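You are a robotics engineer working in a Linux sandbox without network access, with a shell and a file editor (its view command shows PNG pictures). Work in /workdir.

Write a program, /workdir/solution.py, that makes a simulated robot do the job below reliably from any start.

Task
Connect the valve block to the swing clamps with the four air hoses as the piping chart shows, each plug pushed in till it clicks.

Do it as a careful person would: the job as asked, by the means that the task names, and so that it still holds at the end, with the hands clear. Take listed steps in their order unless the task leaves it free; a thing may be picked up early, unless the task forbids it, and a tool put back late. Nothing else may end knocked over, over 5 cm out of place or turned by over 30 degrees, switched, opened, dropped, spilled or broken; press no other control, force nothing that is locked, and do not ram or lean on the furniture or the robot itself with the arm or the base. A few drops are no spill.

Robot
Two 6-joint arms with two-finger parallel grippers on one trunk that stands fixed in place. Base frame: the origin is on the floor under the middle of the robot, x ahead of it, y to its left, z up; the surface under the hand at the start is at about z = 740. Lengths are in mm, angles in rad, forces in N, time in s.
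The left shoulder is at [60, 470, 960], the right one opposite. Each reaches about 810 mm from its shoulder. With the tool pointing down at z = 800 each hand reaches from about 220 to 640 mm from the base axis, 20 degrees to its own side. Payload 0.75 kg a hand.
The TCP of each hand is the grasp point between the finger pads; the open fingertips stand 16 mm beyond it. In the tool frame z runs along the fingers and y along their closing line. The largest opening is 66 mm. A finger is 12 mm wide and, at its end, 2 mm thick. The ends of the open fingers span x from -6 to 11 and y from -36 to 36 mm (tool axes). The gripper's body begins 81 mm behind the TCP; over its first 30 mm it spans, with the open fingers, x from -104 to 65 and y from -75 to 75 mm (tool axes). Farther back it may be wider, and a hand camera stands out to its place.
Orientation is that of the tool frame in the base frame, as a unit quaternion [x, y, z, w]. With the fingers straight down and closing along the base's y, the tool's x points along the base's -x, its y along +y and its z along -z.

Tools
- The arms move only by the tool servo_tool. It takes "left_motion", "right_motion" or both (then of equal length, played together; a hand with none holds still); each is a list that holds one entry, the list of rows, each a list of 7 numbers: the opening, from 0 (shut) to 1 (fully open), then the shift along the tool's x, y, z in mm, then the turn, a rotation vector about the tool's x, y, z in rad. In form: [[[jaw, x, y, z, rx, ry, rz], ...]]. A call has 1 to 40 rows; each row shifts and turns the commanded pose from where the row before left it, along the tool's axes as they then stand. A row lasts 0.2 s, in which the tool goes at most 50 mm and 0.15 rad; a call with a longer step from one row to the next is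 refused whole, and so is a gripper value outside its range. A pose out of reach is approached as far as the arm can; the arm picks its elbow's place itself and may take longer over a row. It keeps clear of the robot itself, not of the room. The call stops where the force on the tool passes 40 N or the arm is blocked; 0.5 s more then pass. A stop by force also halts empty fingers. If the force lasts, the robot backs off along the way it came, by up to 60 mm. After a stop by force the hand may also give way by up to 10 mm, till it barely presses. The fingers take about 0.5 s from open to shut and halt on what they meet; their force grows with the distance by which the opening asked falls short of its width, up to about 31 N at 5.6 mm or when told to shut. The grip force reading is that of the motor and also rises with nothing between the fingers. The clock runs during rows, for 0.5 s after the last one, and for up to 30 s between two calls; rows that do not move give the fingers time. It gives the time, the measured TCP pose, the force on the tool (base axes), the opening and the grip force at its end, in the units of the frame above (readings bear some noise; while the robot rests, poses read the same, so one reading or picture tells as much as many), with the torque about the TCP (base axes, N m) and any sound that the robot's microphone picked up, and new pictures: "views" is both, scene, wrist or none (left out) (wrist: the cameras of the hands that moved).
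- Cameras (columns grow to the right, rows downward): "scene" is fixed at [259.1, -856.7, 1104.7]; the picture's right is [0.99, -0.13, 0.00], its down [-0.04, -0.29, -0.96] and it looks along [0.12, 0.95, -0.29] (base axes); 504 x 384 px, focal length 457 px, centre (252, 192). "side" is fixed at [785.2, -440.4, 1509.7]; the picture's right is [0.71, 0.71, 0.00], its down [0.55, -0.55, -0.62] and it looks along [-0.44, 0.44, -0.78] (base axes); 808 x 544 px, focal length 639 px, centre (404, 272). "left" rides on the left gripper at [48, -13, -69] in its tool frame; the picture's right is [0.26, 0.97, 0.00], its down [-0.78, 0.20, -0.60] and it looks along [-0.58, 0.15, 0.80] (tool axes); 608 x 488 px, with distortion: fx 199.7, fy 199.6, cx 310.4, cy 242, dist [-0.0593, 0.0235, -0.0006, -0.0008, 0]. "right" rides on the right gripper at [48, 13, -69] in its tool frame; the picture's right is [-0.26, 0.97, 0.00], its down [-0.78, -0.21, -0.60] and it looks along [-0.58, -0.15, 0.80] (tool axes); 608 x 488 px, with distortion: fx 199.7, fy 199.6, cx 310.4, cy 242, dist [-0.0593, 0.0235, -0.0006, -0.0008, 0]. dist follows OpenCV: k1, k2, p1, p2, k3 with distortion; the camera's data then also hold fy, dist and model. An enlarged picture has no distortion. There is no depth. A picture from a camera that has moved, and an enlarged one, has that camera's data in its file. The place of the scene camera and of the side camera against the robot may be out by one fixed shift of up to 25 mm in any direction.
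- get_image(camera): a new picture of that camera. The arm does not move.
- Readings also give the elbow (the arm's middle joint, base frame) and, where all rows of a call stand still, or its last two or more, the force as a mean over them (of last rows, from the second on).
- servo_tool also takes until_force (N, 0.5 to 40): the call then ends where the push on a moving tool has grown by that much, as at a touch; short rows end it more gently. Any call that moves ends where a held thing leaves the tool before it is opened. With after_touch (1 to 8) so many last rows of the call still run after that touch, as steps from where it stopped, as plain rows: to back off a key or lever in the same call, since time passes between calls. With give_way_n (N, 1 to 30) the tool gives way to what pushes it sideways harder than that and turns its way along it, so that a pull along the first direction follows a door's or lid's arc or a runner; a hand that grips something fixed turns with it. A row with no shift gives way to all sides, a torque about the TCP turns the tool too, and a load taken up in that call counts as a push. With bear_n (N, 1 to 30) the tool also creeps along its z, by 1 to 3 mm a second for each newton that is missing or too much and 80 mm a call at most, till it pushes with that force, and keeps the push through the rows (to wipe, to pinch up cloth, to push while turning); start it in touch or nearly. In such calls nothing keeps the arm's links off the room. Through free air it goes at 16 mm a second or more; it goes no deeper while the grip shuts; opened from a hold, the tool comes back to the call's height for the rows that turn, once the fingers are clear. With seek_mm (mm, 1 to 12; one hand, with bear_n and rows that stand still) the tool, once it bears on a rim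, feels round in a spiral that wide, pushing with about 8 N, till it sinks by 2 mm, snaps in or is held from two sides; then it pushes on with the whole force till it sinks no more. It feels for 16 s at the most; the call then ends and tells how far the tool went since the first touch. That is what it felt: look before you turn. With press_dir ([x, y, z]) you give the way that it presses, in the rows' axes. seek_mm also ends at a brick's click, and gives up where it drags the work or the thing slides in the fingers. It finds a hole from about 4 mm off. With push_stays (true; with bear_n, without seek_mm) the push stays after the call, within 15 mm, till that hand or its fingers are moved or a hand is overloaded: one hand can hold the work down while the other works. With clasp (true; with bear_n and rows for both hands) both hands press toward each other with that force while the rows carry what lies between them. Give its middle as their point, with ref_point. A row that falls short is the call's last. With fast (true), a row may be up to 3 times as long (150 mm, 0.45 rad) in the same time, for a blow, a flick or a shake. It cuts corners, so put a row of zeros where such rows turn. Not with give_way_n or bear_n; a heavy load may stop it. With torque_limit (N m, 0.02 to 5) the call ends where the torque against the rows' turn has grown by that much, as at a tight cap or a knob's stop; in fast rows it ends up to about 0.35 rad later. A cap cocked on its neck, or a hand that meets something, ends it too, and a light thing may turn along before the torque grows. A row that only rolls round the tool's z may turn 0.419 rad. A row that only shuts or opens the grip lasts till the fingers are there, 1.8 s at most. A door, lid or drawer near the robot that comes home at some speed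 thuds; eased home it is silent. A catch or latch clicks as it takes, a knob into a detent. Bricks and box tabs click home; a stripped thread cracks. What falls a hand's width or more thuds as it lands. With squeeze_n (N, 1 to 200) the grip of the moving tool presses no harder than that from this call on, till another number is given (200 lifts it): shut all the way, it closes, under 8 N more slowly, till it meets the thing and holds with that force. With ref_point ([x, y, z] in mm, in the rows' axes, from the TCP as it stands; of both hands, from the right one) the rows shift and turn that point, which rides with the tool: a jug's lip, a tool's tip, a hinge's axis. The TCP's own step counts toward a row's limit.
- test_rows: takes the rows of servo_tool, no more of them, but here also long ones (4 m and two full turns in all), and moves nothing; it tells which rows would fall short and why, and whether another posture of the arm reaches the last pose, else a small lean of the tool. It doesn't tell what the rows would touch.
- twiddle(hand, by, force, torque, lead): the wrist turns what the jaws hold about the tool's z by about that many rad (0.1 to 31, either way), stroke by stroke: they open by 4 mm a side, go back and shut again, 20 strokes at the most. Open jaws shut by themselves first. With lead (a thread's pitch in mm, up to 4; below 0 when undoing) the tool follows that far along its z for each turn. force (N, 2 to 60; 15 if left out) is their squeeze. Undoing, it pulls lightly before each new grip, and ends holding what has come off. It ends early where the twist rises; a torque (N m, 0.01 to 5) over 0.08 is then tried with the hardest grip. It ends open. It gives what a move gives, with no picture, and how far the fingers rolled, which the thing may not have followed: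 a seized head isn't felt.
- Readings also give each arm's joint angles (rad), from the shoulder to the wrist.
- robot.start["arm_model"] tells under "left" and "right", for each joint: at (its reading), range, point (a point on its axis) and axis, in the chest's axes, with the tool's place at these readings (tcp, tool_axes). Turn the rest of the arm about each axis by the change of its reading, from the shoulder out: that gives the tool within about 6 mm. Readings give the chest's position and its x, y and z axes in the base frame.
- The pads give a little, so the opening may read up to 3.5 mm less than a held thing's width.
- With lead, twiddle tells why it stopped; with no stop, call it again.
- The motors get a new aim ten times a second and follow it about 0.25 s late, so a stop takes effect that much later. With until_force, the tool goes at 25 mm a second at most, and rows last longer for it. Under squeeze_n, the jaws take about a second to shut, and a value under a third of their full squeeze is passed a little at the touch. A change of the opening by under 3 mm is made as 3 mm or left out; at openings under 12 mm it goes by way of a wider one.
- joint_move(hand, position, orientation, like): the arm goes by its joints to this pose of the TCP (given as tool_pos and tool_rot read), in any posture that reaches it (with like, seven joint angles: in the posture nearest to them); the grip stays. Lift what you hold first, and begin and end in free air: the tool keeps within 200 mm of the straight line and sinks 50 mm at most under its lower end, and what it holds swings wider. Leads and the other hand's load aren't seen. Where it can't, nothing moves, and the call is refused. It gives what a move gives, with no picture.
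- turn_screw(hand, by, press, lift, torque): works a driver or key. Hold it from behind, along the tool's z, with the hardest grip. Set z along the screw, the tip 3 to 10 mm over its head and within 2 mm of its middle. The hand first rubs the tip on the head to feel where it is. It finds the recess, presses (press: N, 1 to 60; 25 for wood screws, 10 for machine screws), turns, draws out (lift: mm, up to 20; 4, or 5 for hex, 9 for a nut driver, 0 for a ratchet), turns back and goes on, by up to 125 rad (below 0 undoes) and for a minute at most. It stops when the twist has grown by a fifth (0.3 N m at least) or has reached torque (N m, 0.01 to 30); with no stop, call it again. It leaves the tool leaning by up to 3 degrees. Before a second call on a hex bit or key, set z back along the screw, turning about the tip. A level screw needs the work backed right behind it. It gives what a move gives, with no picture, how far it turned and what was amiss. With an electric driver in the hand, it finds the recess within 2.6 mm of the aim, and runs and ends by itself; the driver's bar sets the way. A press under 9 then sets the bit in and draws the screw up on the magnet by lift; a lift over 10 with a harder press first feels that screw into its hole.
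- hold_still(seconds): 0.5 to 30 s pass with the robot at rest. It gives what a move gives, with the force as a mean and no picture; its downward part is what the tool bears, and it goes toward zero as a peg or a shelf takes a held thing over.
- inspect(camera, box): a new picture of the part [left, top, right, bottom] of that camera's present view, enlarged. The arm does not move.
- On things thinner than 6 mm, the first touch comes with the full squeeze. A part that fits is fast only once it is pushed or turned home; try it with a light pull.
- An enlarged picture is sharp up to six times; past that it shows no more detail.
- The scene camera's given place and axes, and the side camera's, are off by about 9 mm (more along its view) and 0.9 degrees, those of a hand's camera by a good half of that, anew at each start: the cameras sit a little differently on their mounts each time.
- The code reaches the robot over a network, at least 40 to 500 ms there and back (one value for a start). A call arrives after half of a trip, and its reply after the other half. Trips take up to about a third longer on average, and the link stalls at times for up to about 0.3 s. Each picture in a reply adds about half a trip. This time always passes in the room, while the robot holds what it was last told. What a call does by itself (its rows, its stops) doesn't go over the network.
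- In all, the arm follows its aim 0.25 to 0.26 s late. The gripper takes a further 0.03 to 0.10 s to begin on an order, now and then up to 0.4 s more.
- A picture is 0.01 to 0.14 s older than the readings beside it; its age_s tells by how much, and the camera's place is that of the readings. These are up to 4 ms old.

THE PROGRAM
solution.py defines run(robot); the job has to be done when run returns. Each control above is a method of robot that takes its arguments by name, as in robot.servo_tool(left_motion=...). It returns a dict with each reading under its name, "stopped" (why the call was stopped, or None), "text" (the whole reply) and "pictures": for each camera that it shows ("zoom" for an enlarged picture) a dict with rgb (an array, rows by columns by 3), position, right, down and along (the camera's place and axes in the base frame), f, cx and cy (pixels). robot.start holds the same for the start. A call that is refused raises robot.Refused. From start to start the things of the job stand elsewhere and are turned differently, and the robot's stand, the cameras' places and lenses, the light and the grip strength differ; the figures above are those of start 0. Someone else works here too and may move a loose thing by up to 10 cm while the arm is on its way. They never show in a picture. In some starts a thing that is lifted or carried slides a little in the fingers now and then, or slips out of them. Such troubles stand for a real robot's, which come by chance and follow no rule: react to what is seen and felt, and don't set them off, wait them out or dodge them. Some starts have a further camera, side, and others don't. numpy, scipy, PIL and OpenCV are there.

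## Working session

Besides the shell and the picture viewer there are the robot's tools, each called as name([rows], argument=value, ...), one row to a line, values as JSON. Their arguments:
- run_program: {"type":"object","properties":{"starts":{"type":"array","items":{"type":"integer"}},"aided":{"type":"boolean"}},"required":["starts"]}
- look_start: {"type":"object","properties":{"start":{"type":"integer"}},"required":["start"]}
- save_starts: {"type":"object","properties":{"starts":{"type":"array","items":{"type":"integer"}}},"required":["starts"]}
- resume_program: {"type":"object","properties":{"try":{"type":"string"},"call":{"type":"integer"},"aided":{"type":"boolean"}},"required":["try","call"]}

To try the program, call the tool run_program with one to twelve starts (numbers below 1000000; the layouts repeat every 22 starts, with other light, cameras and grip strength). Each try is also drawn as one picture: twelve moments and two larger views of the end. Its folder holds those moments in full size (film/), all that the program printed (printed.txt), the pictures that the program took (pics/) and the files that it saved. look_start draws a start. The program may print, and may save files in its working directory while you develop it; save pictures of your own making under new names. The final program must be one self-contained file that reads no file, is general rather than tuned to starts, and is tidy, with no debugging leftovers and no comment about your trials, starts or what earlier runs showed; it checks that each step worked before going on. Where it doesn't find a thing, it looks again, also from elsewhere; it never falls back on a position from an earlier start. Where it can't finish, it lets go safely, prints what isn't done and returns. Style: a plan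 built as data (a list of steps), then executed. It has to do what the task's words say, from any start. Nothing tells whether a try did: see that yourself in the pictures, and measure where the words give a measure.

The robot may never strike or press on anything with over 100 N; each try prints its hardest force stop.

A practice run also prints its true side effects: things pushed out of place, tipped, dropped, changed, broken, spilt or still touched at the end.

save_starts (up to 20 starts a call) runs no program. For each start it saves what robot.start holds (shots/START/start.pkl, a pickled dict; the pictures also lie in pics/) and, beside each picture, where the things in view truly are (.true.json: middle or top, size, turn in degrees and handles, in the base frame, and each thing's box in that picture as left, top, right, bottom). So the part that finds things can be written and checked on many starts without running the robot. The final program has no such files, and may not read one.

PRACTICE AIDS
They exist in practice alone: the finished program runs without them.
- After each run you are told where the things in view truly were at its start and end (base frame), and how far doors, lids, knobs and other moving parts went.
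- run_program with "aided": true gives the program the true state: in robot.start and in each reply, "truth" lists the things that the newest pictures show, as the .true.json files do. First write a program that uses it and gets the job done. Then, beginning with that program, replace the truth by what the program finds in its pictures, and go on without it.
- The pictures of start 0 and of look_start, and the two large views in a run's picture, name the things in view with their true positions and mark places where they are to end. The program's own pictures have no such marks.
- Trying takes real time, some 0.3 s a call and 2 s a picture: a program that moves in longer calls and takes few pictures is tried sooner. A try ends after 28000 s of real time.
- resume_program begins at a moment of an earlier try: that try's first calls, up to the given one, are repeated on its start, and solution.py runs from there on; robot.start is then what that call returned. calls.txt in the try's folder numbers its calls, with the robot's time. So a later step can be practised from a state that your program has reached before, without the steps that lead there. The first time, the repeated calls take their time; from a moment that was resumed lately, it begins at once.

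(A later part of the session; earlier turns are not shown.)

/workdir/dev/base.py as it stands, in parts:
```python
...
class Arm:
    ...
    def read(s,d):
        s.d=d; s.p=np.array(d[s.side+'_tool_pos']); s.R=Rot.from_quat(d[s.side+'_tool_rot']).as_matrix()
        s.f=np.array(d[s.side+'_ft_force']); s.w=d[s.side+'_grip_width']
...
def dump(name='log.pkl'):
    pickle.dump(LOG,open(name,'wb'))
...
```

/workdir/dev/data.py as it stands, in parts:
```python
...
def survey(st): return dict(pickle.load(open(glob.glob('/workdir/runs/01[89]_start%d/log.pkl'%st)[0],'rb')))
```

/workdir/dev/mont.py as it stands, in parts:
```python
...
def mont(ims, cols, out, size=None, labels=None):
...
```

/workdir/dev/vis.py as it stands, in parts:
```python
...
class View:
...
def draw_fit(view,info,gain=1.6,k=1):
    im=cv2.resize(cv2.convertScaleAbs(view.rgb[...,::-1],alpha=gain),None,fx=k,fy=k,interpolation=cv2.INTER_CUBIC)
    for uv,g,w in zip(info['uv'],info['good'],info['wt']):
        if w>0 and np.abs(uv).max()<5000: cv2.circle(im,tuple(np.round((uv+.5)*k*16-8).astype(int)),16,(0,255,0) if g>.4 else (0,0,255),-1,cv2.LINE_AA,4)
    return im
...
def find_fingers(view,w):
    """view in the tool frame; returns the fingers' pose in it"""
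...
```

```bash
cd /workdir; cat dev/vis.py dev/hand.py
```

```text
def unit(v):
    v=np.asarray(v,float); return v/np.linalg.norm(v,axis=-1,keepdims=True)
def turn(rv): return Rot.from_rotvec(rv).as_matrix()
class View:
    def __init__(s,pic,R=None,p=None,white=None):
        s.rgb=pic['rgb']; s.f=np.array([pic['f'],pic.get('fy',pic['f'])]); s.c=np.array([pic['cx'],pic['cy']])-0.5
        s.dist=np.array(pic['dist'],float) if 'dist' in pic else None
        s.R=Rot.from_matrix(np.array([pic['right'],pic['down'],pic['along']]).T).as_matrix() if R is None else R
        s.p=np.array(pic['position'],float) if p is None else p
        s.img=cv2.GaussianBlur(s.rgb.astype(np.float32),(0,0),0.8)/np.float32(white if white is not None else [120,117,105])
    def project(s,P):
        q=(np.asarray(P,float)-s.p)@s.R; z=np.maximum(q[...,2],1e-3); x,y=q[...,0]/z,q[...,1]/z
        if s.dist is not None:
            k1,k2,p1,p2,k3=s.dist; r=np.minimum(x*x+y*y,9); g=1+r*(k1+r*(k2+r*k3))
            x,y=x*g+2*p1*x*y+p2*(r+2*x*x),y*g+p1*(r+2*y*y)+2*p2*x*y
        return np.stack([x,y],-1)*s.f+s.c
    def rays(s,uv):
        n=(np.asarray(uv,float).reshape(-1,2)-s.c)/s.f
        if s.dist is not None: n=cv2.undistortPointsIter(n[:,None],np.eye(3),s.dist,None,None,(3,30,1e-9))[:,0]
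        return unit(np.c_[n,np.ones(len(n))]@s.R.T)
    def inside(s,uv,m=0):
        h,w=s.rgb.shape[:2]; return (uv[...,0]>=m)&(uv[...,0]<=w-1-m)&(uv[...,1]>=m)&(uv[...,1]<=h-1-m)
def sample(img,uv,border=cv2.BORDER_REPLICATE):
    uv=np.clip(uv,-1e4,1e4).astype(np.float32); m=uv.reshape(len(uv),-1,2)
    return cv2.remap(img,m[...,0],m[...,1],cv2.INTER_LINEAR,borderMode=border).reshape(uv.shape[:-1]+img.shape[2:])
# an edge row: point(3), tangent(3), outward(3), colour step outward(3) (zeros: any), weight
def line(a,b,n,out=(0,0,0),step=(0,0,0),w=1):
    a=np.array(a,float);b=np.array(b,float); f=(np.arange(n)+.5)/n
    return np.c_[a+f[:,None]*(b-a),np.tile([*unit(b-a),*out,*step,w],(n,1))]
def arc(x,r,angles,step=(0,0,0),w=1,at=(0,0,0)):
    c,s=np.cos(angles),np.sin(angles); o=0*c
    return np.c_[o+x+at[0],r*c+at[1],r*s+at[2],o,-s,c,o,c,s,np.tile([*step,w],(len(c),1))]
def fit_pose(view,edges,R0,p0,sigma,reaches,start=None,hidden=None,half=3):
    sigma=np.asarray(sigma,float); x=np.zeros(6)
    if start is not None: x=np.r_[R0.T@(start[1]-p0),Rot.from_matrix(R0.T@start[0]).as_rotvec()]
    pose=lambda y:(R0@turn(y[3:]),p0+R0@y[:3])
    for reach in reaches:
        R,p=pose(x); E=edges((view.p-p)@R); P=E[:,:3]@R.T+p
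        uv=view.project(P); t=unit(view.project(P+0.1*E[:,3:6]@R.T)-uv); n=np.c_[-t[:,1],t[:,0]]
        n*=np.where(((view.project(P+0.1*E[:,6:9]@R.T)-uv)*n).sum(1)<0,-1,1)[:,None]
        off=np.arange(-reach-2,reach+3); al=np.arange(-half,half+1)
        prof=sample(view.img,uv[:,None,None]+off[None,:,None,None]*n[:,None,None]+al[None,None,:,None]*t[:,None,None]).mean(2)
        d=prof[:,2:]-prof[:,:-2]
        d=np.where(E[:,9:12].any(1)[:,None],np.einsum('ijk,ik->ij',d,E[:,9:12]),np.linalg.norm(d,axis=2)*10)
        k=1+np.argmax((d*np.exp(-0.5*(off[1:-1]/(1.2*reach))**2))[:,1:-1],1); i=np.arange(len(P))
        a,b,c=d[i,k-1],d[i,k],d[i,k+1]
        goal=uv+(off[1:-1][k]+np.clip(0.5*(a-c)/np.minimum(a-2*b+c,-1e-9),-.5,.5))[:,None]*n
        wt=E[:,12]*view.inside(uv,3)
        if hidden is not None: wt=wt*(sample(hidden,uv[None])[0]==0)
        clear=np.clip(b,0,1)*(b>=a)*(b>=c)
        def res(y):
            R,p=pose(y); return ((view.project(E[:,:3]@R.T+p)-goal)*n).sum(1)
        for it in range(4):
            r=res(x); J=np.stack([(res(x+e*1e-2)-r)/1e-2 for e in np.diag(sigma)],1)
            scale=max(1.0,reach/2/(1+it*0.4)); w=wt*clear/(1+(r/scale)**2)**2/scale**2
            H=J.T@(J*w[:,None])+np.eye(6)
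            x=x-sigma*np.linalg.solve(H,J.T@(w*r)+x/sigma)
    r=res(x); good=(np.abs(r)<1.5)*clear; R,p=pose(x)
    return R,p,dict(x=x,good=good,wt=wt,uv=view.project(E[:,:3]@R.T+p),r=r,sd=sigma*np.sqrt(np.diag(np.linalg.inv(H))),score=(good*wt).sum()/max(wt.sum(),1e-9),n=(good*wt).sum(),E=E)
def draw_fit(view,info,gain=1.6,k=1):
    im=cv2.resize(cv2.convertScaleAbs(view.rgb[...,::-1],alpha=gain),None,fx=k,fy=k,interpolation=cv2.INTER_CUBIC)
    for uv,g,w in zip(info['uv'],info['good'],info['wt']):
        if w>0 and np.abs(uv).max()<5000: cv2.circle(im,tuple(np.round((uv+.5)*k*16-8).astype(int)),16,(0,255,0) if g>.4 else (0,0,255),-1,cv2.LINE_AA,4)
    return im
HEX_R=8.08; HEX_L=24.0; NIP_L=14.0; NIP_R=3.6
FROM_BRASS=(-6,-4,10); BRIGHTER=(3,3,3)
def plug_edges(eye):
    """origin: front face of the hexagon, x toward the tip"""
    ang=np.arange(6)*np.pi/3; V=HEX_R*np.c_[0*ang,np.cos(ang),np.sin(ang)]; N=unit(V+np.roll(V,-1,0))
    seen=N@eye>7.0; back=np.array([-HEX_L,0,0]); E=[]
    for k in range(6):
        if seen[k] and seen[k-1]: E.append(line(V[k]+back,V[k],20,w=0.5))
        elif seen[k] or seen[k-1]: E.append(line(V[k]+back,V[k],20,V[k],FROM_BRASS))
        if seen[k]:
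            E.append(line(V[k],V[(k+1)%6],6)); E.append(line(V[k]+back,V[(k+1)%6]+back,6))
    return np.vstack(E)
def finger_points(w,sg,t=14):
    y=w/2; m=np.array([1,sg,1])
    A=np.array([7.2,y,16.]);B=np.array([-2.8,y,16.]);A2=np.array([7.2,y+1.3,16.])
    return [q*m for q in (A2+t*np.array([.24,.35,-1]),A2,A,B,B+t*np.array([-.15,0,-1]))]
def finger_edges(w):
    E=[]
    for sg in (-1,1):
        C,A2,A,B,D=finger_points(w,sg)
        E+=[line(C,A2,16,(1,0,0),BRIGHTER),line(A2,A,2,(1,0,0),BRIGHTER),line(A,B,14,(0,-sg,0),BRIGHTER),line(B,D,12,(0,-sg,0),BRIGHTER,.5)]
    return np.vstack(E)
def find_fingers(view,w):
    """view in the tool frame; returns the fingers' pose in it"""
    E=finger_edges(w); lum=np.minimum(view.img.mean(2),0.7)
    g=np.arange(-15,15.1,1.0); z=np.arange(-24,24.1,1.5)
    S=np.stack(np.meshgrid(g,g,z,indexing='ij'),-1).reshape(-1,3)@view.R.T; E2=E[::3]
    P=S[:,None]+E2[:,:3]
    sc=(sample(lum,view.project(P+E2[:,6:9]*1.0))-sample(lum,view.project(P-E2[:,6:9]*1.0))).mean(1)
    s=S[np.argmax(sc)]; k=max(1,int(round(view.f[0]/200)))
    return fit_pose(view,lambda e:E,np.eye(3),np.array([0,0,0.]),[5,5,5,.015,.005,.015],[3*k,2*k,2*k,2+k//2],start=(np.eye(3),s),half=k)

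COLOURS=('red','yellow','green','blue')
def ramp(x,a,b): return np.clip((x-a)/(b-a),0,1)
def paints(img):
    """soft masks: brass, then the hose colours"""
    h,s,v=cv2.split(cv2.cvtColor(img+np.float32(.03),cv2.COLOR_RGB2HSV)); on=ramp(s,.25,.42)*ramp(v,.15,.25)
    band=lambda a,b,c,d:ramp(h,a,b)*ramp(h,d,c)
    return np.dstack([band(18,26,43,48),ramp(np.abs(h-180),158,166),band(42,47,62,72),band(85,100,165,180),band(195,205,240,255)]).astype(np.float32)*on[...,None]
def grid(xs,ys): return np.stack(np.meshgrid(xs,ys,indexing='ij'),-1).reshape(-1,2)
def find_plugs(view,z,lo,hi,step=2.0):
    xs=np.arange(lo[0],hi[0],1.0); ys=np.arange(lo[1],hi[1],1.0)
    X,Y=np.meshgrid(xs,ys,indexing='ij'); M=paints(sample(view.img,view.project(np.stack([X,Y,0*X+z],-1)),cv2.BORDER_CONSTANT))
    warm=M[...,0]+0.5*M[...,2]; k=int(step)
    seeds=np.argwhere(cv2.blur(warm,(11,11))[::k,::k]>0.45)*k
    if not len(seeds): return []
    parts=[grid(np.arange(-10,10.1,2.5),[-5,-2,2,5]),grid(np.arange(-10,10.1,4),[-11,11]),grid([15,18],[-6,0,6]),grid([-15,-17,-19],[-2.5,0,2.5])]
    best=np.full((len(seeds),3),-9.)
    for a in np.radians(np.arange(0,360,5)):
        R=np.array([[np.cos(a),-np.sin(a)],[np.sin(a),np.cos(a)]])
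        body,flank,front,boot=[sample(M,(seeds[:,None]+q@R.T)[...,::-1],cv2.BORDER_CONSTANT).mean(1) for q in parts]
        sc=body[:,0]+.5*body[:,2]-.6*flank[:,0]-.5*front[:,0]+.7*boot[:,1:].max(1)-.3*boot[:,0]
        m=sc>best[:,0]; best[m]=np.c_[sc,0*sc+a,boot[:,1:].argmax(1)][m]
    out=[]
    for i in np.argsort(-best[:,0]):
        p=np.array([xs[seeds[i,0]],ys[seeds[i,1]],z])
        if best[i,0]>.6 and all(np.linalg.norm(p-o['p'])>14 for o in out): out.append(dict(p=p,psi=np.degrees(best[i,1]),colour=COLOURS[int(best[i,2])],score=best[i,0]))
    return out
def finger_mask(view,R,p,w):
    m=np.zeros(view.rgb.shape[:2],np.uint8)
    for sg in (-1,1):
        P=np.array(finger_points(w,sg,40)); P=np.vstack([P,P[0]+[-20,0,0]])
        cv2.fillConvexPoly(m,cv2.convexHull(np.clip(view.project(P@R.T+p),-5e3,5e3).astype(np.int32)),255)
    k=int(view.f[0]/100)*2+1
    return cv2.dilate(m,np.ones((k,k),np.uint8))
ALL=np.linspace(0,2*np.pi,60,endpoint=False)
def bore_edges(eye): return arc(-.4,4.2,ALL,BRIGHTER)
def port_edges(eye): return np.vstack([arc(-.4,4.2,ALL,BRIGHTER),arc(0,8.5,ALL)])
def find_bores(view,R,p,dy,dz):
    """match dark discs in bright rings on the plane through p square to R's x"""
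    s=.25; Y,Z=np.meshgrid(np.arange(-dy-8,dy+8,s),np.arange(-dz-8,dz+8,s))
    P=p+Y[...,None]*R[:,1]+Z[...,None]*R[:,2]; im=np.log(sample(view.img,view.project(P)).mean(2)+.05)
    a=np.arange(-30,31)*s; r=np.hypot(*np.meshgrid(a,a)); T=ramp(r,3.5,4.5).astype(np.float32)
    sc=cv2.matchTemplate(im,T,cv2.TM_CCOEFF_NORMED,mask=(r<7.4).astype(np.float32)); sc=np.nan_to_num(sc,posinf=0,neginf=0)
    out=[]
    for i,j in np.argwhere((sc==cv2.dilate(sc,np.ones((41,41))))&(sc>.5)): out.append((sc[i,j],P[i+30,j+30]))
    return sorted(out,key=lambda o:-o[0])
TIP=np.array([2.2,0,16.])
class Hand(Arm):
    def __init__(s,robot,side):
        Arm.__init__(s,robot,side); v=View(robot.start['pictures'][side]); s.full=v
        s.mR=s.R.T@v.R; s.mp=s.R.T@(v.p-s.p); s.white=np.median(v.rgb[60:160,150:450].reshape(-1,3),0); s.n=0
    def view(s,pic): return View(pic,s.R@s.mR,s.p+s.R@s.mp,s.white)
    def look(s):
        d=s.r.get_image(camera=s.side); return s.view(d['pictures'][s.side])
    def zoom(s,P,width):
        v=s.full; v.R=s.R@s.mR; v.p=s.p+s.R@s.mp; c=v.project(P); w=width/np.linalg.norm(P-v.p)*v.f[0]
        w=max(w,101); box=np.clip([c[0]-w/2,c[1]-w*.4,c[0]+w/2,c[1]+w*.4],0,[608,488,608,488])
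        d=s.r.inspect(camera=s.side,box=[int(b) for b in box]); v=s.view(d['pictures']['zoom']); keep('zoom',(d['pictures']['zoom'],v.R,v.p,s.white,s.d)); return v
    def save(s,name,v,info):
        s.n+=1; cv2.imwrite('%s_%02d_%s.png'%(s.side,s.n,name),draw_fit(v,info))
    def calibrate(s):
        v=s.zoom(s.p+s.R@TIP,125); v.R=s.mR; v.p=s.mp
        R,p,info=find_fingers(v,s.w); print('fingers',info['x'],info['score']); s.save('fingers',v,info)
        s.mR=R.T@s.mR; s.mp=R.T@(s.mp-p)
    def settle(s,p,R=None,tol=1.5,n=4,**k):
        for i in range(n):
            e=p-s.p
            if np.linalg.norm(e)<tol: break
            s.go(s.cp+e,R,**k)
def plug_fine(h,P,psi):
    v=h.zoom(P,70); c=find_plugs(v,P[2],P[:2]-40,P[:2]+40,1)[0]; R0=Rz(c['psi'])
    R,p,info=fit_pose(v,plug_edges,R0,c['p']+R0[:,0]*12,[5,5,10,.1,.1,.2],[12,8,6,4,3,3],hidden=finger_mask(v,h.R,h.p,h.w))
    print('plug',c,p,np.degrees(info['x'][3:]),info['score']); h.save('plug',v,info); return R,p
def plug_held(h,Rt,pt,name='held'):
    R0=h.R@Rt; p0=h.p+h.R@pt; v=h.zoom(p0+R0[:,0]*5,40); hid=finger_mask(v,h.R,h.p,h.w); best=None
    for roll in (0,20,40):
        f=fit_pose(v,plug_edges,R0@Rx(roll),p0,[5,3,3,.3,.15,.1],[30,20,12,8,6,4,3,3],hidden=hid)
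        if best is None or f[2]['n']>best[2]['n']: best=f
    R,p,info=best; Rt=h.R.T@R; pt=h.R.T@(p-h.p)
    print('held',pt,'axis',Rt[:,0],'theta %.1f'%np.degrees(np.arctan2(Rt[2,0],Rt[0,0])),'roll %.1f'%(np.degrees(np.arcsin(Rt[1,2]))),info['score'],info['n'],info['sd'][:3],np.degrees(info['sd'][3:])); h.save(name,v,info)
    return Rt,pt,v
def port_fine(h,P,R0=np.eye(3),v=None):
    v=v or h.zoom(P,50); b=find_bores(v,R0,P,18,22); print([(round(s,2),q) for s,q in b]); c=b[0][1]
    R,p,info=fit_pose(v,bore_edges,R0,c,[8,8,8,1e-4,.1,.1],[12,8,5,3,3])
    R,p,info=fit_pose(v,port_edges,R0,c,[8,8,8,1e-4,.1,.1],[5,3,3],start=(R,p))
    print('port',p,np.degrees(info['x'][3:]),info['score'],info['sd'][:3]); h.save('port',v,info); return R,p
```

```bash
cd /workdir; cat dev/fine.py dev/e4.py dev/e11.py dev/e13.py dev/data.py dev/mont.py dev/last.sh
```

```text
STIFF=np.array([70,190,170,80,80,10.]); PLAY=np.array([6,12,7,2,2.5,3])*1e-3
class Fine:
    def __init__(s,h,K):
        s.h=h; s.K=K; s.edge=np.array([-PLAY,PLAY]); s.bias=np.zeros(6)
    def q(s):
        h=s.h; return s.K.ik(h.p,h.R,np.array(h.d[h.side+'_joint angles'])[s.K.J])
    def to(s,p,R,force=None,at=None,learn=.6,**k):
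        h=s.h; q=s.q(); g=s.K.ik(p,R,q); qc=s.K.ik(h.cp,h.cR,q); m=g-q
        frac=np.clip(m/1.0e-3,-1,1); edge=np.where(m>0,s.edge[1],s.edge[0]); now=np.clip(qc-q-s.bias,s.edge[0],s.edge[1])
        lead=now+np.abs(frac)*(edge-now); s.bias=np.zeros(6)
        if force is not None:
            J=s.K.fk(g,True)[2]; s.bias=(J[:3].T@force+J[3:].T@np.cross(at-p,force))/1000/STIFF
        cp,cR=s.K.fk(g+lead+s.bias); d=h.go(cp,cR,show=False,**k)
        e=(g-s.q())*np.abs(frac)*learn
        s.edge+=np.where(m>0,[[.5],[1]],[[1],[.5]])*e
        return d
def run(robot):
    L=Hand(robot,'left'); R=Hand(robot,'right')
    R.go([300,-400,1000],DOWN)
    L.go([380,240,950],grasp_R(90,15))
    L.go([458,240,820],grasp_R(90,30)); L.calibrate()
    L.go([458,240,795])
    Rp,pp=plug_fine(L,np.array([458,240,742.]),90)
    psi=np.degrees(np.arctan2(Rp[1,0],Rp[0,0])); G=grasp_R(psi,30); a=Rz(psi)[:,0]
    tip=pp-a*15+[0,0,-3.5]; goal=tip-G@TIP
    L.go(goal+[0,0,22],G,jaw=.45); L.settle(goal+[0,0,22],n=2)
    Rp,pp=plug_fine(L,pp-a*12,psi)
    tip=pp-a*15+[0,0,-3.5]; goal=tip-G@TIP; print('goal',goal)
    L.go(L.cp+goal-L.p,step=8); L.settle(goal,n=2)
    L.zoom(pp,50)
    d=L.go(L.cp,jaw=0,wait=2); print(d['text'])
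    Rt=L.R.T@Rp; pt=L.R.T@(pp-L.p); pt[1]=0; print('expected',pt)
    plug_held(L,Rt,pt)
    L.go(L.cp+[0,0,60]); Rt,pt,v=plug_held(L,Rt,pt)
    L.go([430,160,830],grasp_R(45,30)); L.go([440,96,790],grasp_R(0,30),views='both')
    Rt,pt,v=plug_held(L,Rt,pt)
    port_fine(L,np.array([493,96,776.]))
    dump()
def run(robot):
    now=robot.start
    robot.start=pickle.load(open('/workdir/shots/0/start.pkl','rb'))
    L=Hand(robot,'left'); L.read(now)
    log=pickle.load(open('/workdir/runs/007_start0/log.pkl','rb'))
    pic,vR,vp,white,d=log[-1][1]
    L.read(d); L.mR=L.R.T@vR; L.mp=L.R.T@(vp-L.p)
    L.cp=np.array([440,96,790.]); L.cR=grasp_R(0,30); L.jaw=0
    pt=np.array([15.82,.23,22.03]); Rt=grasp_R(0,31.4).T
    P=np.array([492.06,98.05,782.78]); Rp=Rz(5.2)@Ry(1.9)
    def measure():
        nonlocal Rt,pt,P,Rp
        Rt,pt,v=plug_held(L,Rt,pt); Rp,P=port_fine(L,P,Rp)
        tip=L.p+L.R@(pt+Rt[:,0]*15); e=Rp.T@(tip-P); a=Rp.T@L.R@Rt[:,0]
        print('TIP rel',e,'axis',np.degrees(a[1:])); return e,a
    F=Fine(L,Kin(robot.start,'left'))
    def rel(): return Rp.T@(L.p+L.R@(pt+Rt[:,0]*15)-P)
    def to(x,y,z,f=None,**k):
        a=L.R@Rt[:,0]; R=Rot.from_rotvec(np.cross(a,Rp[:,0])).as_matrix()@L.R; T=P+Rp@[x,y,z]
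        d=F.to(T-R@(pt+Rt[:,0]*15),R,None if f is None else Rp[:,0]*f,T,step=1.0,**k)
        print('want',np.array([x,y,z]),f,'got',rel(),'f',L.f,'w',L.w,d['stopped'] or '',[(k,d[k]) for k in d if not k.startswith(('left','right','chest','t','stopped','pict'))] or ''); return d
    measure()
    for x in (-10,-8,-6): to(x,0,0)
    measure(); to(-5,0,0); to(-4,0,0)
    n=0
    def snap():
        nonlocal n
        v=L.zoom(P,50); cv2.imwrite('z_%02d.png'%n,cv2.convertScaleAbs(v.rgb[...,::-1],alpha=1.6)); n+=1
    for y,z in ((0,0),(1.5,0),(-1.5,0),(0,1.5),(0,-1.5),(2.5,0),(-2.5,0),(0,2.5),(0,-2.5),(0,0)):
        print('--',y,z)
        to(-5,y,z,learn=.3); to(-3,y,z,learn=.3); to(-1,y,z,learn=.3); to(2,y,z,2,learn=0); to(4,y,z,4,learn=0)
        snap()
        r=rel()
        if n<10: to(-4,r[1],r[2],learn=0)
    for f in (6,9,12,15,18,22,26,30):
        r=rel(); d=to(r[0]+1,r[1],r[2],f,learn=0)
        if f in (12,22,30): snap()
        if d['stopped']: break
    print(d['text'])
    dump()
def run(robot):
    keep('start',{k:v for k,v in robot.start.items()})
    arms=[Arm(robot,'left'),Arm(robot,'right')]
    def both(poses,name=None,step=45):
        n=max(int(max(1,np.ceil(np.linalg.norm(np.array(p)-a.cp)/step),np.ceil(np.linalg.norm(Rot.from_matrix(a.cR.T@R).as_rotvec())/.14))) for a,(p,R) in zip(arms,poses))
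        m={a.side+'_motion':[a.rows(p,R,n=n)] for a,(p,R) in zip(arms,poses)}
        d=robot.servo_tool(**m,views='wrist' if name else 'none')
        for a in arms: a.read(d)
        if d['stopped'] or 'reach' in d['text']: print(name,[a.p-a.cp for a in arms],d['stopped'],[l for l in d['text'].split('\n') if 'reach' in l])
        if name: keep(name,d)
    def zooms(name,box):
        for a in arms: keep(name+'_'+a.side,robot.inspect(camera=a.side,box=box)['pictures']['zoom'])
    both([([360,200,1020],grasp_R(90,0)),([360,-300,1020],grasp_R(-90,0))])
    both([([330,150,930],grasp_R(0,25)),([330,-250,930],grasp_R(0,25))],'cal'); zooms('fingers',[170,110,450,334])
    for a in arms: a.jaw=0
    both([([350,70,850],grasp_R(0,45)),([350,-200,850],grasp_R(0,45))],'ports'); zooms('ports',[90,0,530,260])
    both([([440,70,960],grasp_R(0,72)),([440,-200,960],grasp_R(0,72))],'chart')
    both([([350,230,1000],grasp_R(0,10)),([350,-330,1000],grasp_R(0,10))],'table')
    dump()
import glob,pickle,json
def survey(st): return dict(pickle.load(open(glob.glob('/workdir/runs/01[89]_start%d/log.pkl'%st)[0],'rb')))
import cv2, numpy as np, sys
def mont(ims, cols, out, size=None, labels=None):
    ims=[cv2.imread(i) if isinstance(i,str) else i for i in ims]
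    ims=[i if i is not None else np.zeros((10,10,3),np.uint8) for i in ims]
    ims=[cv2.cvtColor(i,cv2.COLOR_GRAY2BGR) if i.ndim==2 else i for i in ims]
    if size is None: size=(ims[0].shape[1],ims[0].shape[0])
    ims=[cv2.resize(i,size,interpolation=cv2.INTER_AREA if i.shape[1]>size[0] else cv2.INTER_CUBIC) for i in ims]
    if labels:
        for i,l in zip(ims,labels): cv2.putText(i,str(l),(4,16),0,0.55,(0,255,255),1,cv2.LINE_AA)
    while len(ims)%cols: ims.append(np.zeros_like(ims[0]))
    cv2.imwrite(out,np.vstack([np.hstack(ims[i:i+cols]) for i in range(0,len(ims),cols)]))
if __name__=='__main__':
    out=sys.argv[1]; cols=int(sys.argv[2]); w,h=map(int,sys.argv[3].split('x'))
    mont(sys.argv[4:],cols,out,(w,h),[s.split('/')[-1] for s in sys.argv[4:]])
#!/bin/bash
cd /workdir; D=${1:-runs/$(ls runs | tail -1)}; echo $D; cat $D/printed.txt; python3 dev/mont.py v/a.png 3 608x488 $(ls -tr $D/*.png | grep -v film.png | sort | tail -12)
```

View /workdir/start0/pics/000_side.png

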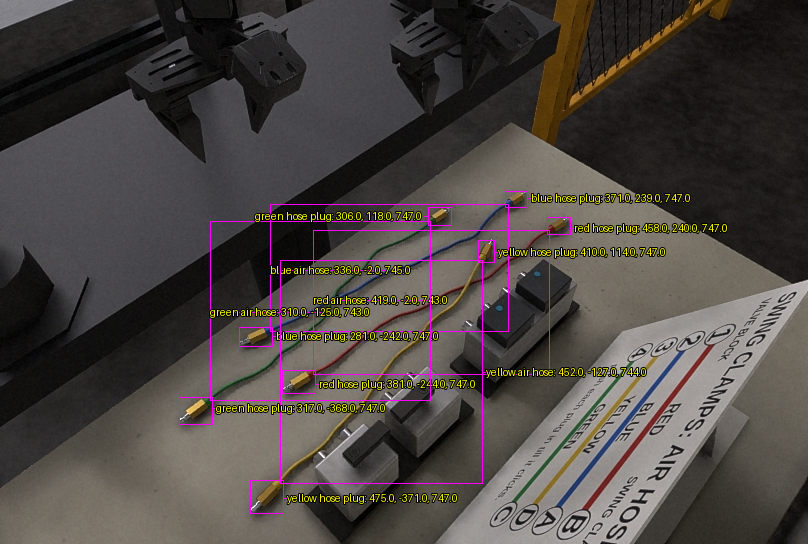

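```bash
cd /workdir; ls shots/3 shots/3/pics; cat shots/3/pics/*side*.true.json | head -150; ls runs/018_start3 runs/018_start3/pics
```

```text
shots/3:
pics
start.pkl

shots/3/pics:
000_left.json
000_left.png
000_left.true.json
000_right.json
000_right.png
000_right.true.json
000_scene.json
000_scene.png
000_scene.true.json
000_side.json
000_side.png
000_side.true.json
{"time_s": 0.0, "things": [{"name": "red air hose", "centre": [314.0, -65.0, 743.0], "corners": [[326.0, 156.0, 747.0], [304.0, -286.0, 747.0], [304.0, -286.0, 747.0], [326.0, 156.0, 747.0]], "top_z": 747.0, "box": [324, 283, 417, 392]}, {"name": "red hose plug", "centre": [326.0, 179.0, 747.0], "size": [14.0, 16.0, 47.0], "yaw": 11.0, "tilt": 90, "foot_top_z": [740.0, 754.0], "box": [315, 274, 326, 286]}, {"name": "red hose plug", "centre": [302.0, -310.0, 747.0], "size": [14.0, 16.0, 47.0], "yaw": 14.0, "tilt": 90, "foot_top_z": [740.0, 754.0], "box": [415, 391, 430, 408]}, {"name": "blue air hose", "centre": [345.0, -177.0, 744.0], "corners": [[295.0, 36.0, 748.0], [295.0, 36.0, 748.0], [365.0, -398.0, 747.0], [365.0, -398.0, 747.0]], "top_z": 748.0, "box": [364, 321, 474, 415]}, {"name": "blue hose plug", "centre": [286.0, 58.0, 747.0], "size": [14.0, 16.0, 47.0], "yaw": -66.0, "tilt": 88, "foot_top_z": [739.0, 755.0], "box": [321, 305, 332, 314]}, {"name": "blue hose plug", "centre": [365.0, -422.0, 747.0], "size": [14.0, 16.0, 47.0], "yaw": 24.0, "tilt": 90, "foot_top_z": [740.0, 754.0], "box": [472, 413, 490, 430]}, {"name": "yellow air hose", "centre": [429.0, -176.0, 745.0], "corners": [[396.0, 42.0, 747.0], [396.0, 42.0, 747.0], [484.0, -390.0, 747.0], [484.0, -390.0, 747.0]], "top_z": 747.0, "box": [372, 297, 518, 390]}, {"name": "yellow hose plug", "centre": [392.0, 65.0, 747.0], "size": [14.0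, 16.0, 47.0], "yaw": 39.0, "tilt": 90, "foot_top_z": [740.0, 754.0], "box": [363, 290, 374, 300]}, {"name": "yellow hose plug", "centre": [491.0, -413.0, 747.0], "size": [14.0, 16.0, 47.0], "yaw": -74.0, "tilt": 89, "foot_top_z": [740.0, 754.0], "box": [517, 388, 538, 401]}, {"name": "green air hose", "centre": [480.0, -205.0, 743.0], "corners": [[480.0, 14.0, 747.0], [438.0, -421.0, 747.0], [438.0, -421.0, 747.0], [480.0, 14.0, 747.0]], "top_z": 747.0, "box": [408, 292, 509, 408]}, {"name": "green hose plug", "centre": [473.0, 36.0, 747.0], "size": [14.0, 16.0, 47.0], "yaw": -169.0, "tilt": 90, "foot_top_z": [740.0, 754.0], "box": [393, 285, 409, 295]}, {"name": "green hose plug", "centre": [436.0, -445.0, 747.0], "size": [14.0, 16.0, 47.0], "yaw": 152.0, "tilt": 90, "foot_top_z": [740.0, 754.0], "box": [508, 406, 525, 424]}]}runs/018_start3:
calls.txt
film
film.png
log.pkl
pics
printed.txt
solution.py

runs/018_start3/pics:
000_left.json
000_left.png
000_right.json
000_right.png
000_scene.json
000_scene.png
000_side.json
000_side.png
002_left.json
002_left.png
002_right.json
002_right.png
004_zoom.json
004_zoom.png
005_zoom.json
005_zoom.png
006_left.json
006_left.png
006_right.json
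006_right.png
007_zoom.json
007_zoom.png
008_zoom.json
008_zoom.png
009_left.json
009_left.png
009_right.json
009_right.png
010_left.json
010_left.png
010_right.json
010_right.png
```

```bash
cd /workdir; python3 - <<'E'
import sys; sys.path.insert(0,'dev')
from mont import mont
import cv2
ims=[]
for r in ('018_start3','019_start15'):
    for n in ('000_left','000_right','002_left','002_right','007_zoom','008_zoom'):
        ims.append(cv2.convertScaleAbs(cv2.imread(f'runs/{r}/pics/{n}.png'),alpha=1.5))
mont(ims,4,'v/a.png',(486,390))
E
```

```text
(no output)
```

View /workdir/v/a.png

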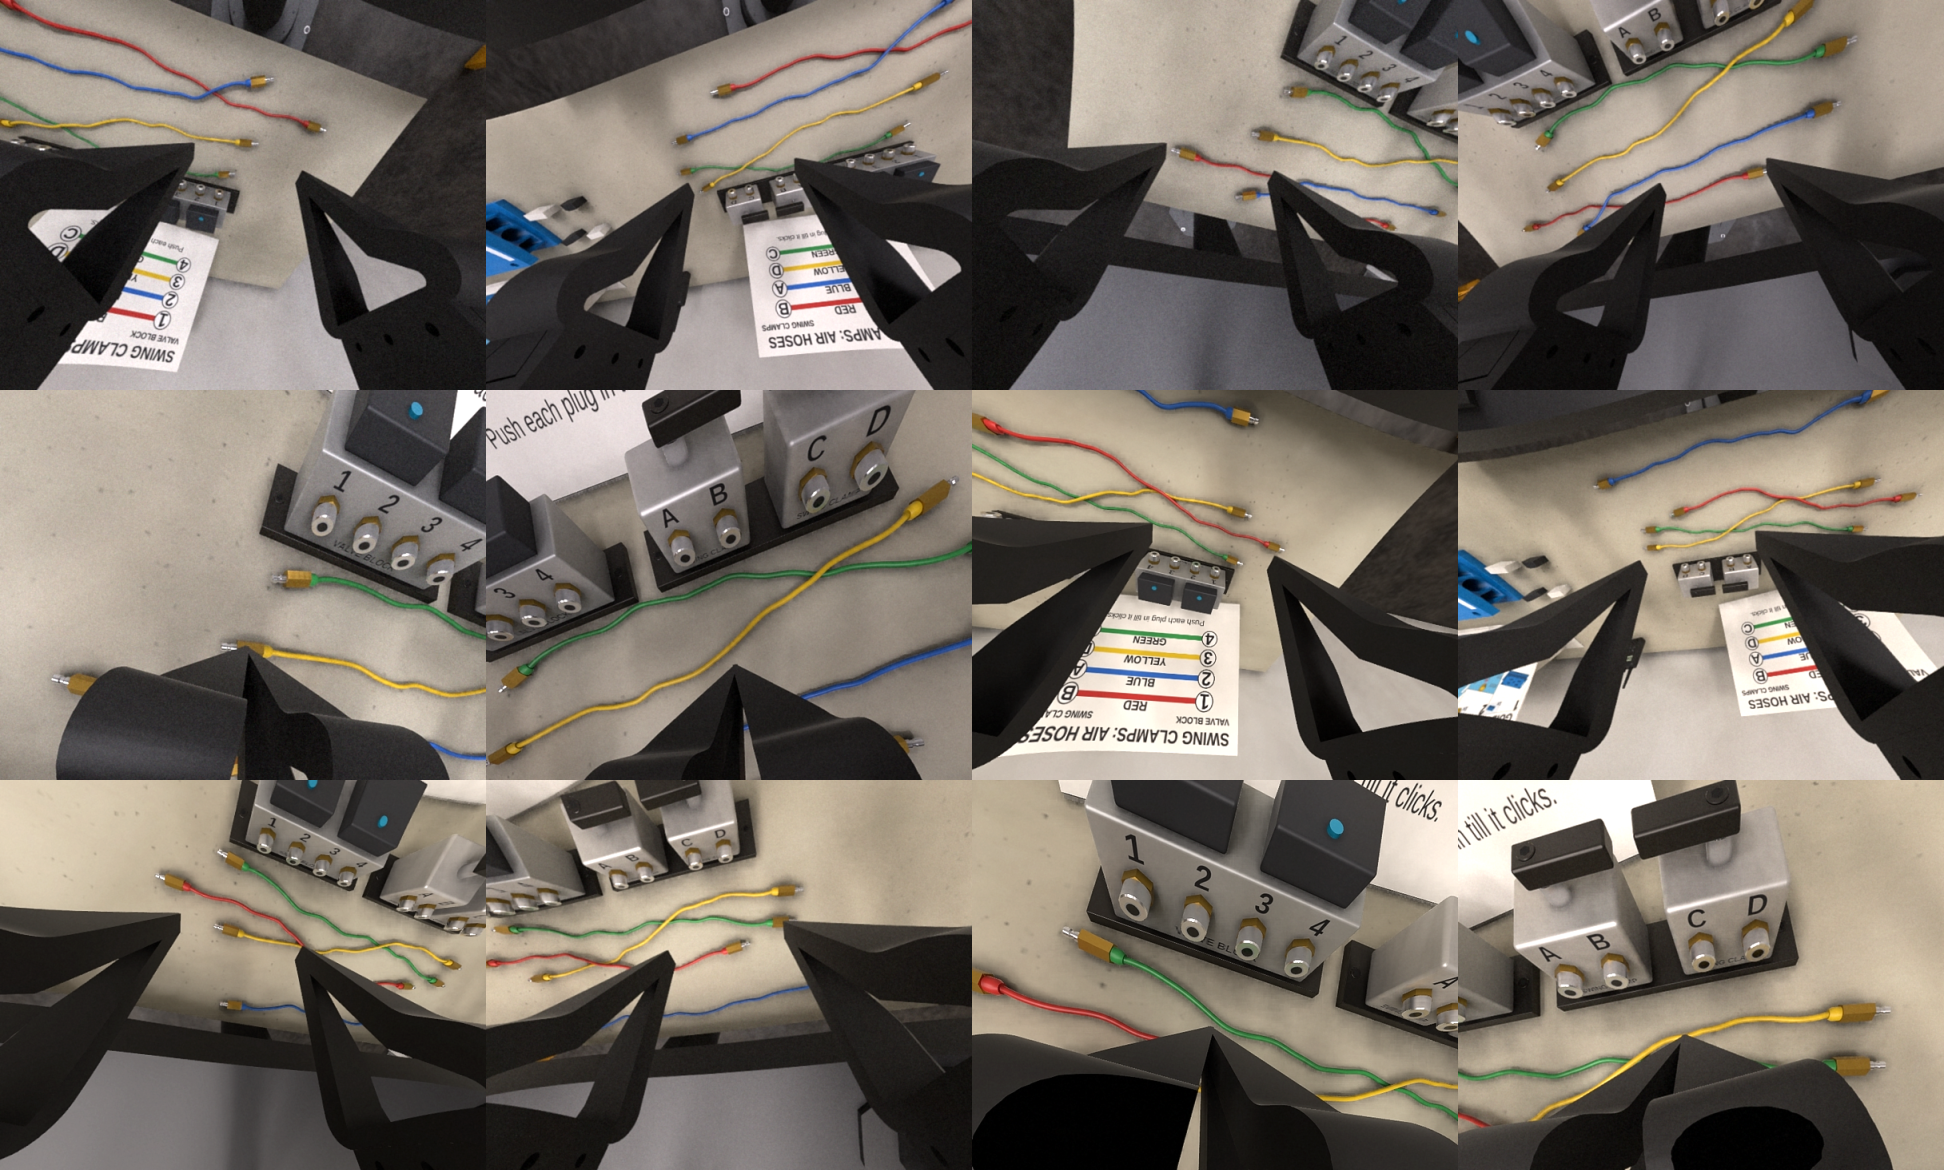

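```bash
cd /workdir; cat > dev/t1.py <<'E'
import sys; sys.path.insert(0,'dev')
exec(open('dev/base.py').read()); exec(open('dev/vis.py').read()); exec(open('dev/data.py').read())
from mont import mont
ims=[]; out={}
for st in range(22):
    S=survey(st)
    for side in ('left','right'):
        d=S['cal']; R=Rot.from_quat(d[side+'_tool_rot']).as_matrix(); p=np.array(d[side+'_tool_pos'])
        full=View(d['pictures'][side]); mR=R.T@full.R; mp=R.T@(full.p-p)
        white=np.median(S['start']['pictures'][side]['rgb'][60:160,150:450].reshape(-1,3),0)
        v=View(S['fingers_'+side],mR,mp,white); t=time.time()
        Rf,pf,info=find_fingers(v,d[side+'_grip_width'])
        print(st,side,white,'mp',mp,'x',info['x'][:3],np.degrees(info['x'][3:]),'%.2f'%info['score'],'f %.1f'%full.f[0],'%.2fs'%(time.time()-t))
        out[st,side]=(Rf.T@mR,Rf.T@(mp-pf),white)
        if st in (1,3,5,8,15,19): ims.append(draw_fit(v,info))
pickle.dump(out,open('dev/mounts.pkl','wb'))
mont(ims,4,'v/a.png',(486,390))
E
python3 dev/t1.py
```

```text
0 left [105. 100.  93.] mp [ 48.87 -12.48 -69.37] x [-0.54  2.79  4.48] [-0.28  0.1  -0.36] 0.95 f 199.7 0.24s
0 right [77. 79. 73.] mp [ 47.57  12.54 -69.8 ] x [ 6.89 -0.21 -1.9 ] [0.52 0.17 0.07] 0.97 f 199.7 0.13s
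1 left [114.  98.  84.] mp [ 47.34 -13.32 -70.29] x [ 1.63 -3.29 -2.73] [-0.08  0.16 -0.44] 0.95 f 199.7 0.11s
1 right [100.  93.  83.] mp [ 47.91  13.14 -69.26] x [ 1.   -0.67 -0.07] [ 0.94 -0.02 -0.3 ] 0.99 f 199.7 0.14s
2 left [97. 87. 74.] mp [ 48.38 -13.84 -69.76] x [ 5.66 -4.11  4.09] [-0.21  0.2   0.12] 0.97 f 199.7 0.13s
2 right [117. 111.  99.] mp [ 51.63  14.12 -66.66] x [8.36 2.84 8.79] [0.61 0.21 0.05] 0.99 f 199.7 0.13s
3 left [107. 100.  94.] mp [ 47.03 -12.78 -70.48] x [ 2.73 -1.15  2.07] [-0.75  0.15  0.05] 0.95 f 199.7 0.11s
3 right [112. 102.  96.] mp [ 48.49  13.02 -69.82] x [-4.32  4.05  0.1 ] [0.37 0.05 0.37] 0.98 f 199.7 0.12s
4 left [112. 109. 100.] mp [ 49.15 -12.3  -69.6 ] x [ 2.24  4.79 -1.63] [-0.36  0.12 -0.56] 0.97 f 199.7 0.11s
4 right [101.  92.  82.] mp [ 47.5  12.5 -69.6] x [-10.23   1.01   7.44] [ 0.52 -0.04  0.09] 1.00 f 199.7 0.10s
5 left [109. 102.  95.] mp [ 49.46 -13.32 -69.61] x [0.48 3.13 2.26] [-0.88  0.01  0.31] 0.97 f 199.7 0.11s
5 right [114. 105.  94.] mp [ 47.39  12.88 -70.01] x [-1.    0.81 -1.25] [ 0.92 -0.03 -0.3 ] 0.99 f 199.7 0.11s
6 left [108. 100.  89.] mp [ 47.82 -11.35 -70.08] x [  8.18  -0.18 -14.89] [-0.25  0.13  0.31] 0.78 f 199.7 0.12s
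6 right [110.  98.  86.] mp [ 47.95  12.33 -69.41] x [-3.66  2.12  6.91] [ 0.46 -0.03  0.43] 0.99 f 199.7 0.13s
7 left [108. 103.  89.] mp [ 48.75 -11.85 -69.58] x [-13.75   3.57  -0.43] [-0.95 -0.19  0.24] 0.99 f 199.7 0.14s
7 right [103. 101.  90.] mp [ 47.82  12.12 -69.69] x [ 3.31  2.43 -9.4 ] [ 0.48 -0.03  0.02] 0.94 f 199.7 0.11s
8 left [94. 92. 80.] mp [ 48.56 -13.44 -69.51] x [-1.6  -2.37 -5.93] [-0.37  0.13 -0.2 ] 1.00 f 199.7 0.13s
8 right [100.  96.  84.] mp [ 47.53  12.87 -69.75] x [-8.79  1.34  7.4 ] [ 0.72  0.04 -0.18] 0.97 f 199.7 0.13s
9 left [105. 104.  97.] mp [ 47.52 -14.11 -70.28] x [ 2.3  -3.99 -3.43] [-0.6   0.06  0.43] 1.00 f 199.7 0.12s
9 right [83. 79. 69.] mp [ 48.16  13.12 -69.52] x [ 4.89  5.23 -1.44] [ 0.35  0.18 -0.24] 0.99 f 199.7 0.17s
10 left [109. 105.  95.] mp [ 47.51 -11.26 -70.51] x [ 2.62 -1.57 -9.  ] [-0.3   0.07  0.07] 0.99 f 199.7 0.14s
10 right [105.  99.  84.] mp [ 48.41  12.27 -69.31] x [-7.03 -6.    5.52] [ 0.5  -0.    0.33] 0.95 f 199.7 0.13s
11 left [110. 102.  89.] mp [ 47.64 -13.71 -70.29] x [ 3.29 -5.78  0.63] [-0.    0.18 -0.19] 0.98 f 199.7 0.13s
11 right [112. 107.  95.] mp [ 47.99  12.93 -69.31] x [ 2.39 -1.27 -4.04] [0.37 0.06 0.62] 0.99 f 199.7 0.14s
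12 left [109. 102.  85.] mp [ 47.09 -12.73 -70.91] x [-2.42  3.83  4.87] [-0.46  0.16 -0.21] 0.98 f 199.7 0.13s
12 right [100.  90.  77.] mp [ 48.61  12.97 -69.42] x [ 0.79  3.12 -2.29] [0.41 0.11 0.1 ] 0.99 f 199.7 0.14s
13 left [91. 82. 69.] mp [ 48.37 -13.58 -69.7 ] x [-0.12 -5.23  1.86] [-0.3   0.12 -0.16] 0.98 f 199.7 0.13s
13 right [100.  89.  74.] mp [ 47.73  12.94 -69.6 ] x [ 1.98  0.64 -0.72] [ 0.9  -0.02 -0.01] 1.00 f 199.7 0.14s
14 left [36. 33. 33.] mp [ 49.39 -13.01 -69.12] x [  1.57  -2.01 -10.13] [-0.38  0.02 -0.33] 0.27 f 199.7 0.12s
14 right [35. 33. 33.] mp [ 47.32  12.42 -69.89] x [ -1.61   2.92 -24.19] [0.24 0.03 0.37] 0.33 f 199.7 0.14s
15 left [117. 106.  91.] mp [ 47.26 -14.07 -70.58] x [ 9.23 -7.49 -6.33] [0.16 0.18 0.54] 0.86 f 199.7 0.14s
15 right [119. 107.  93.] mp [ 48.34  13.13 -69.64] x [ 8.22 -2.12 -3.28] [0.61 0.17 0.31] 0.96 f 199.7 0.14s
16 left [123. 115. 105.] mp [ 46.97 -12.8  -70.58] x [-1.16  0.16  5.42] [-0.21  0.15 -0.69] 0.98 f 199.7 0.15s
16 right [122. 116. 103.] mp [ 48.24  12.71 -69.48] x [ 0.3  -3.8  -0.51] [ 0.85 -0.01 -0.04] 0.99 f 199.7 0.13s
17 left [138. 131. 115.] mp [ 47.32 -13.68 -70.2 ] x [-1.51 -3.61  6.3 ] [-0.44  0.09 -0.23] 1.00 f 199.7 0.15s
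17 right [101.  99.  88.] mp [ 47.86  13.16 -69.55] x [ 5.06  0.67 -6.87] [ 0.81  0.19 -0.1 ] 0.92 f 199.7 0.11s
18 left [118. 111.  98.] mp [ 48.52 -13.68 -69.91] x [-0.69  1.2  -0.11] [-0.86 -0.06 -0.19] 0.94 f 199.7 0.12s
18 right [104. 101.  90.] mp [ 47.84  12.83 -69.6 ] x [-2.92 -0.73  3.29] [ 1.08  0.07 -0.75] 0.96 f 199.7 0.11s
19 left [112. 112. 103.] mp [ 47.01 -11.99 -70.74] x [-5.74  2.4   6.23] [-0.37 -0.06 -0.28] 0.98 f 199.7 0.11s
19 right [103. 103.  97.] mp [ 48.65  12.48 -69.36] x [-2.08  0.79  2.44] [0.28 0.01 0.32] 1.00 f 199.7 0.12s
20 left [103.  90.  75.] mp [ 47.2  -12.72 -70.57] x [3.82 4.2  1.35] [-0.69  0.19 -0.05] 0.94 f 199.7 0.12s
20 right [108.  96.  83.] mp [ 48.45  12.89 -69.34] x [-0.74 -4.9   0.89] [ 0.57 -0.04  0.35] 0.97 f 199.7 0.14s
21 left [121. 109.  91.] mp [ 48.88 -11.18 -69.76] x [-0.22  5.74  2.77] [-0.61  0.11 -0.09] 0.99 f 199.7 0.16s
21 right [116. 110.  95.] mp [ 47.89  12.01 -70.01] x [ 2.16 -1.25 -6.3 ] [0.52 0.08 0.09] 0.91 f 199.7 0.14s
```

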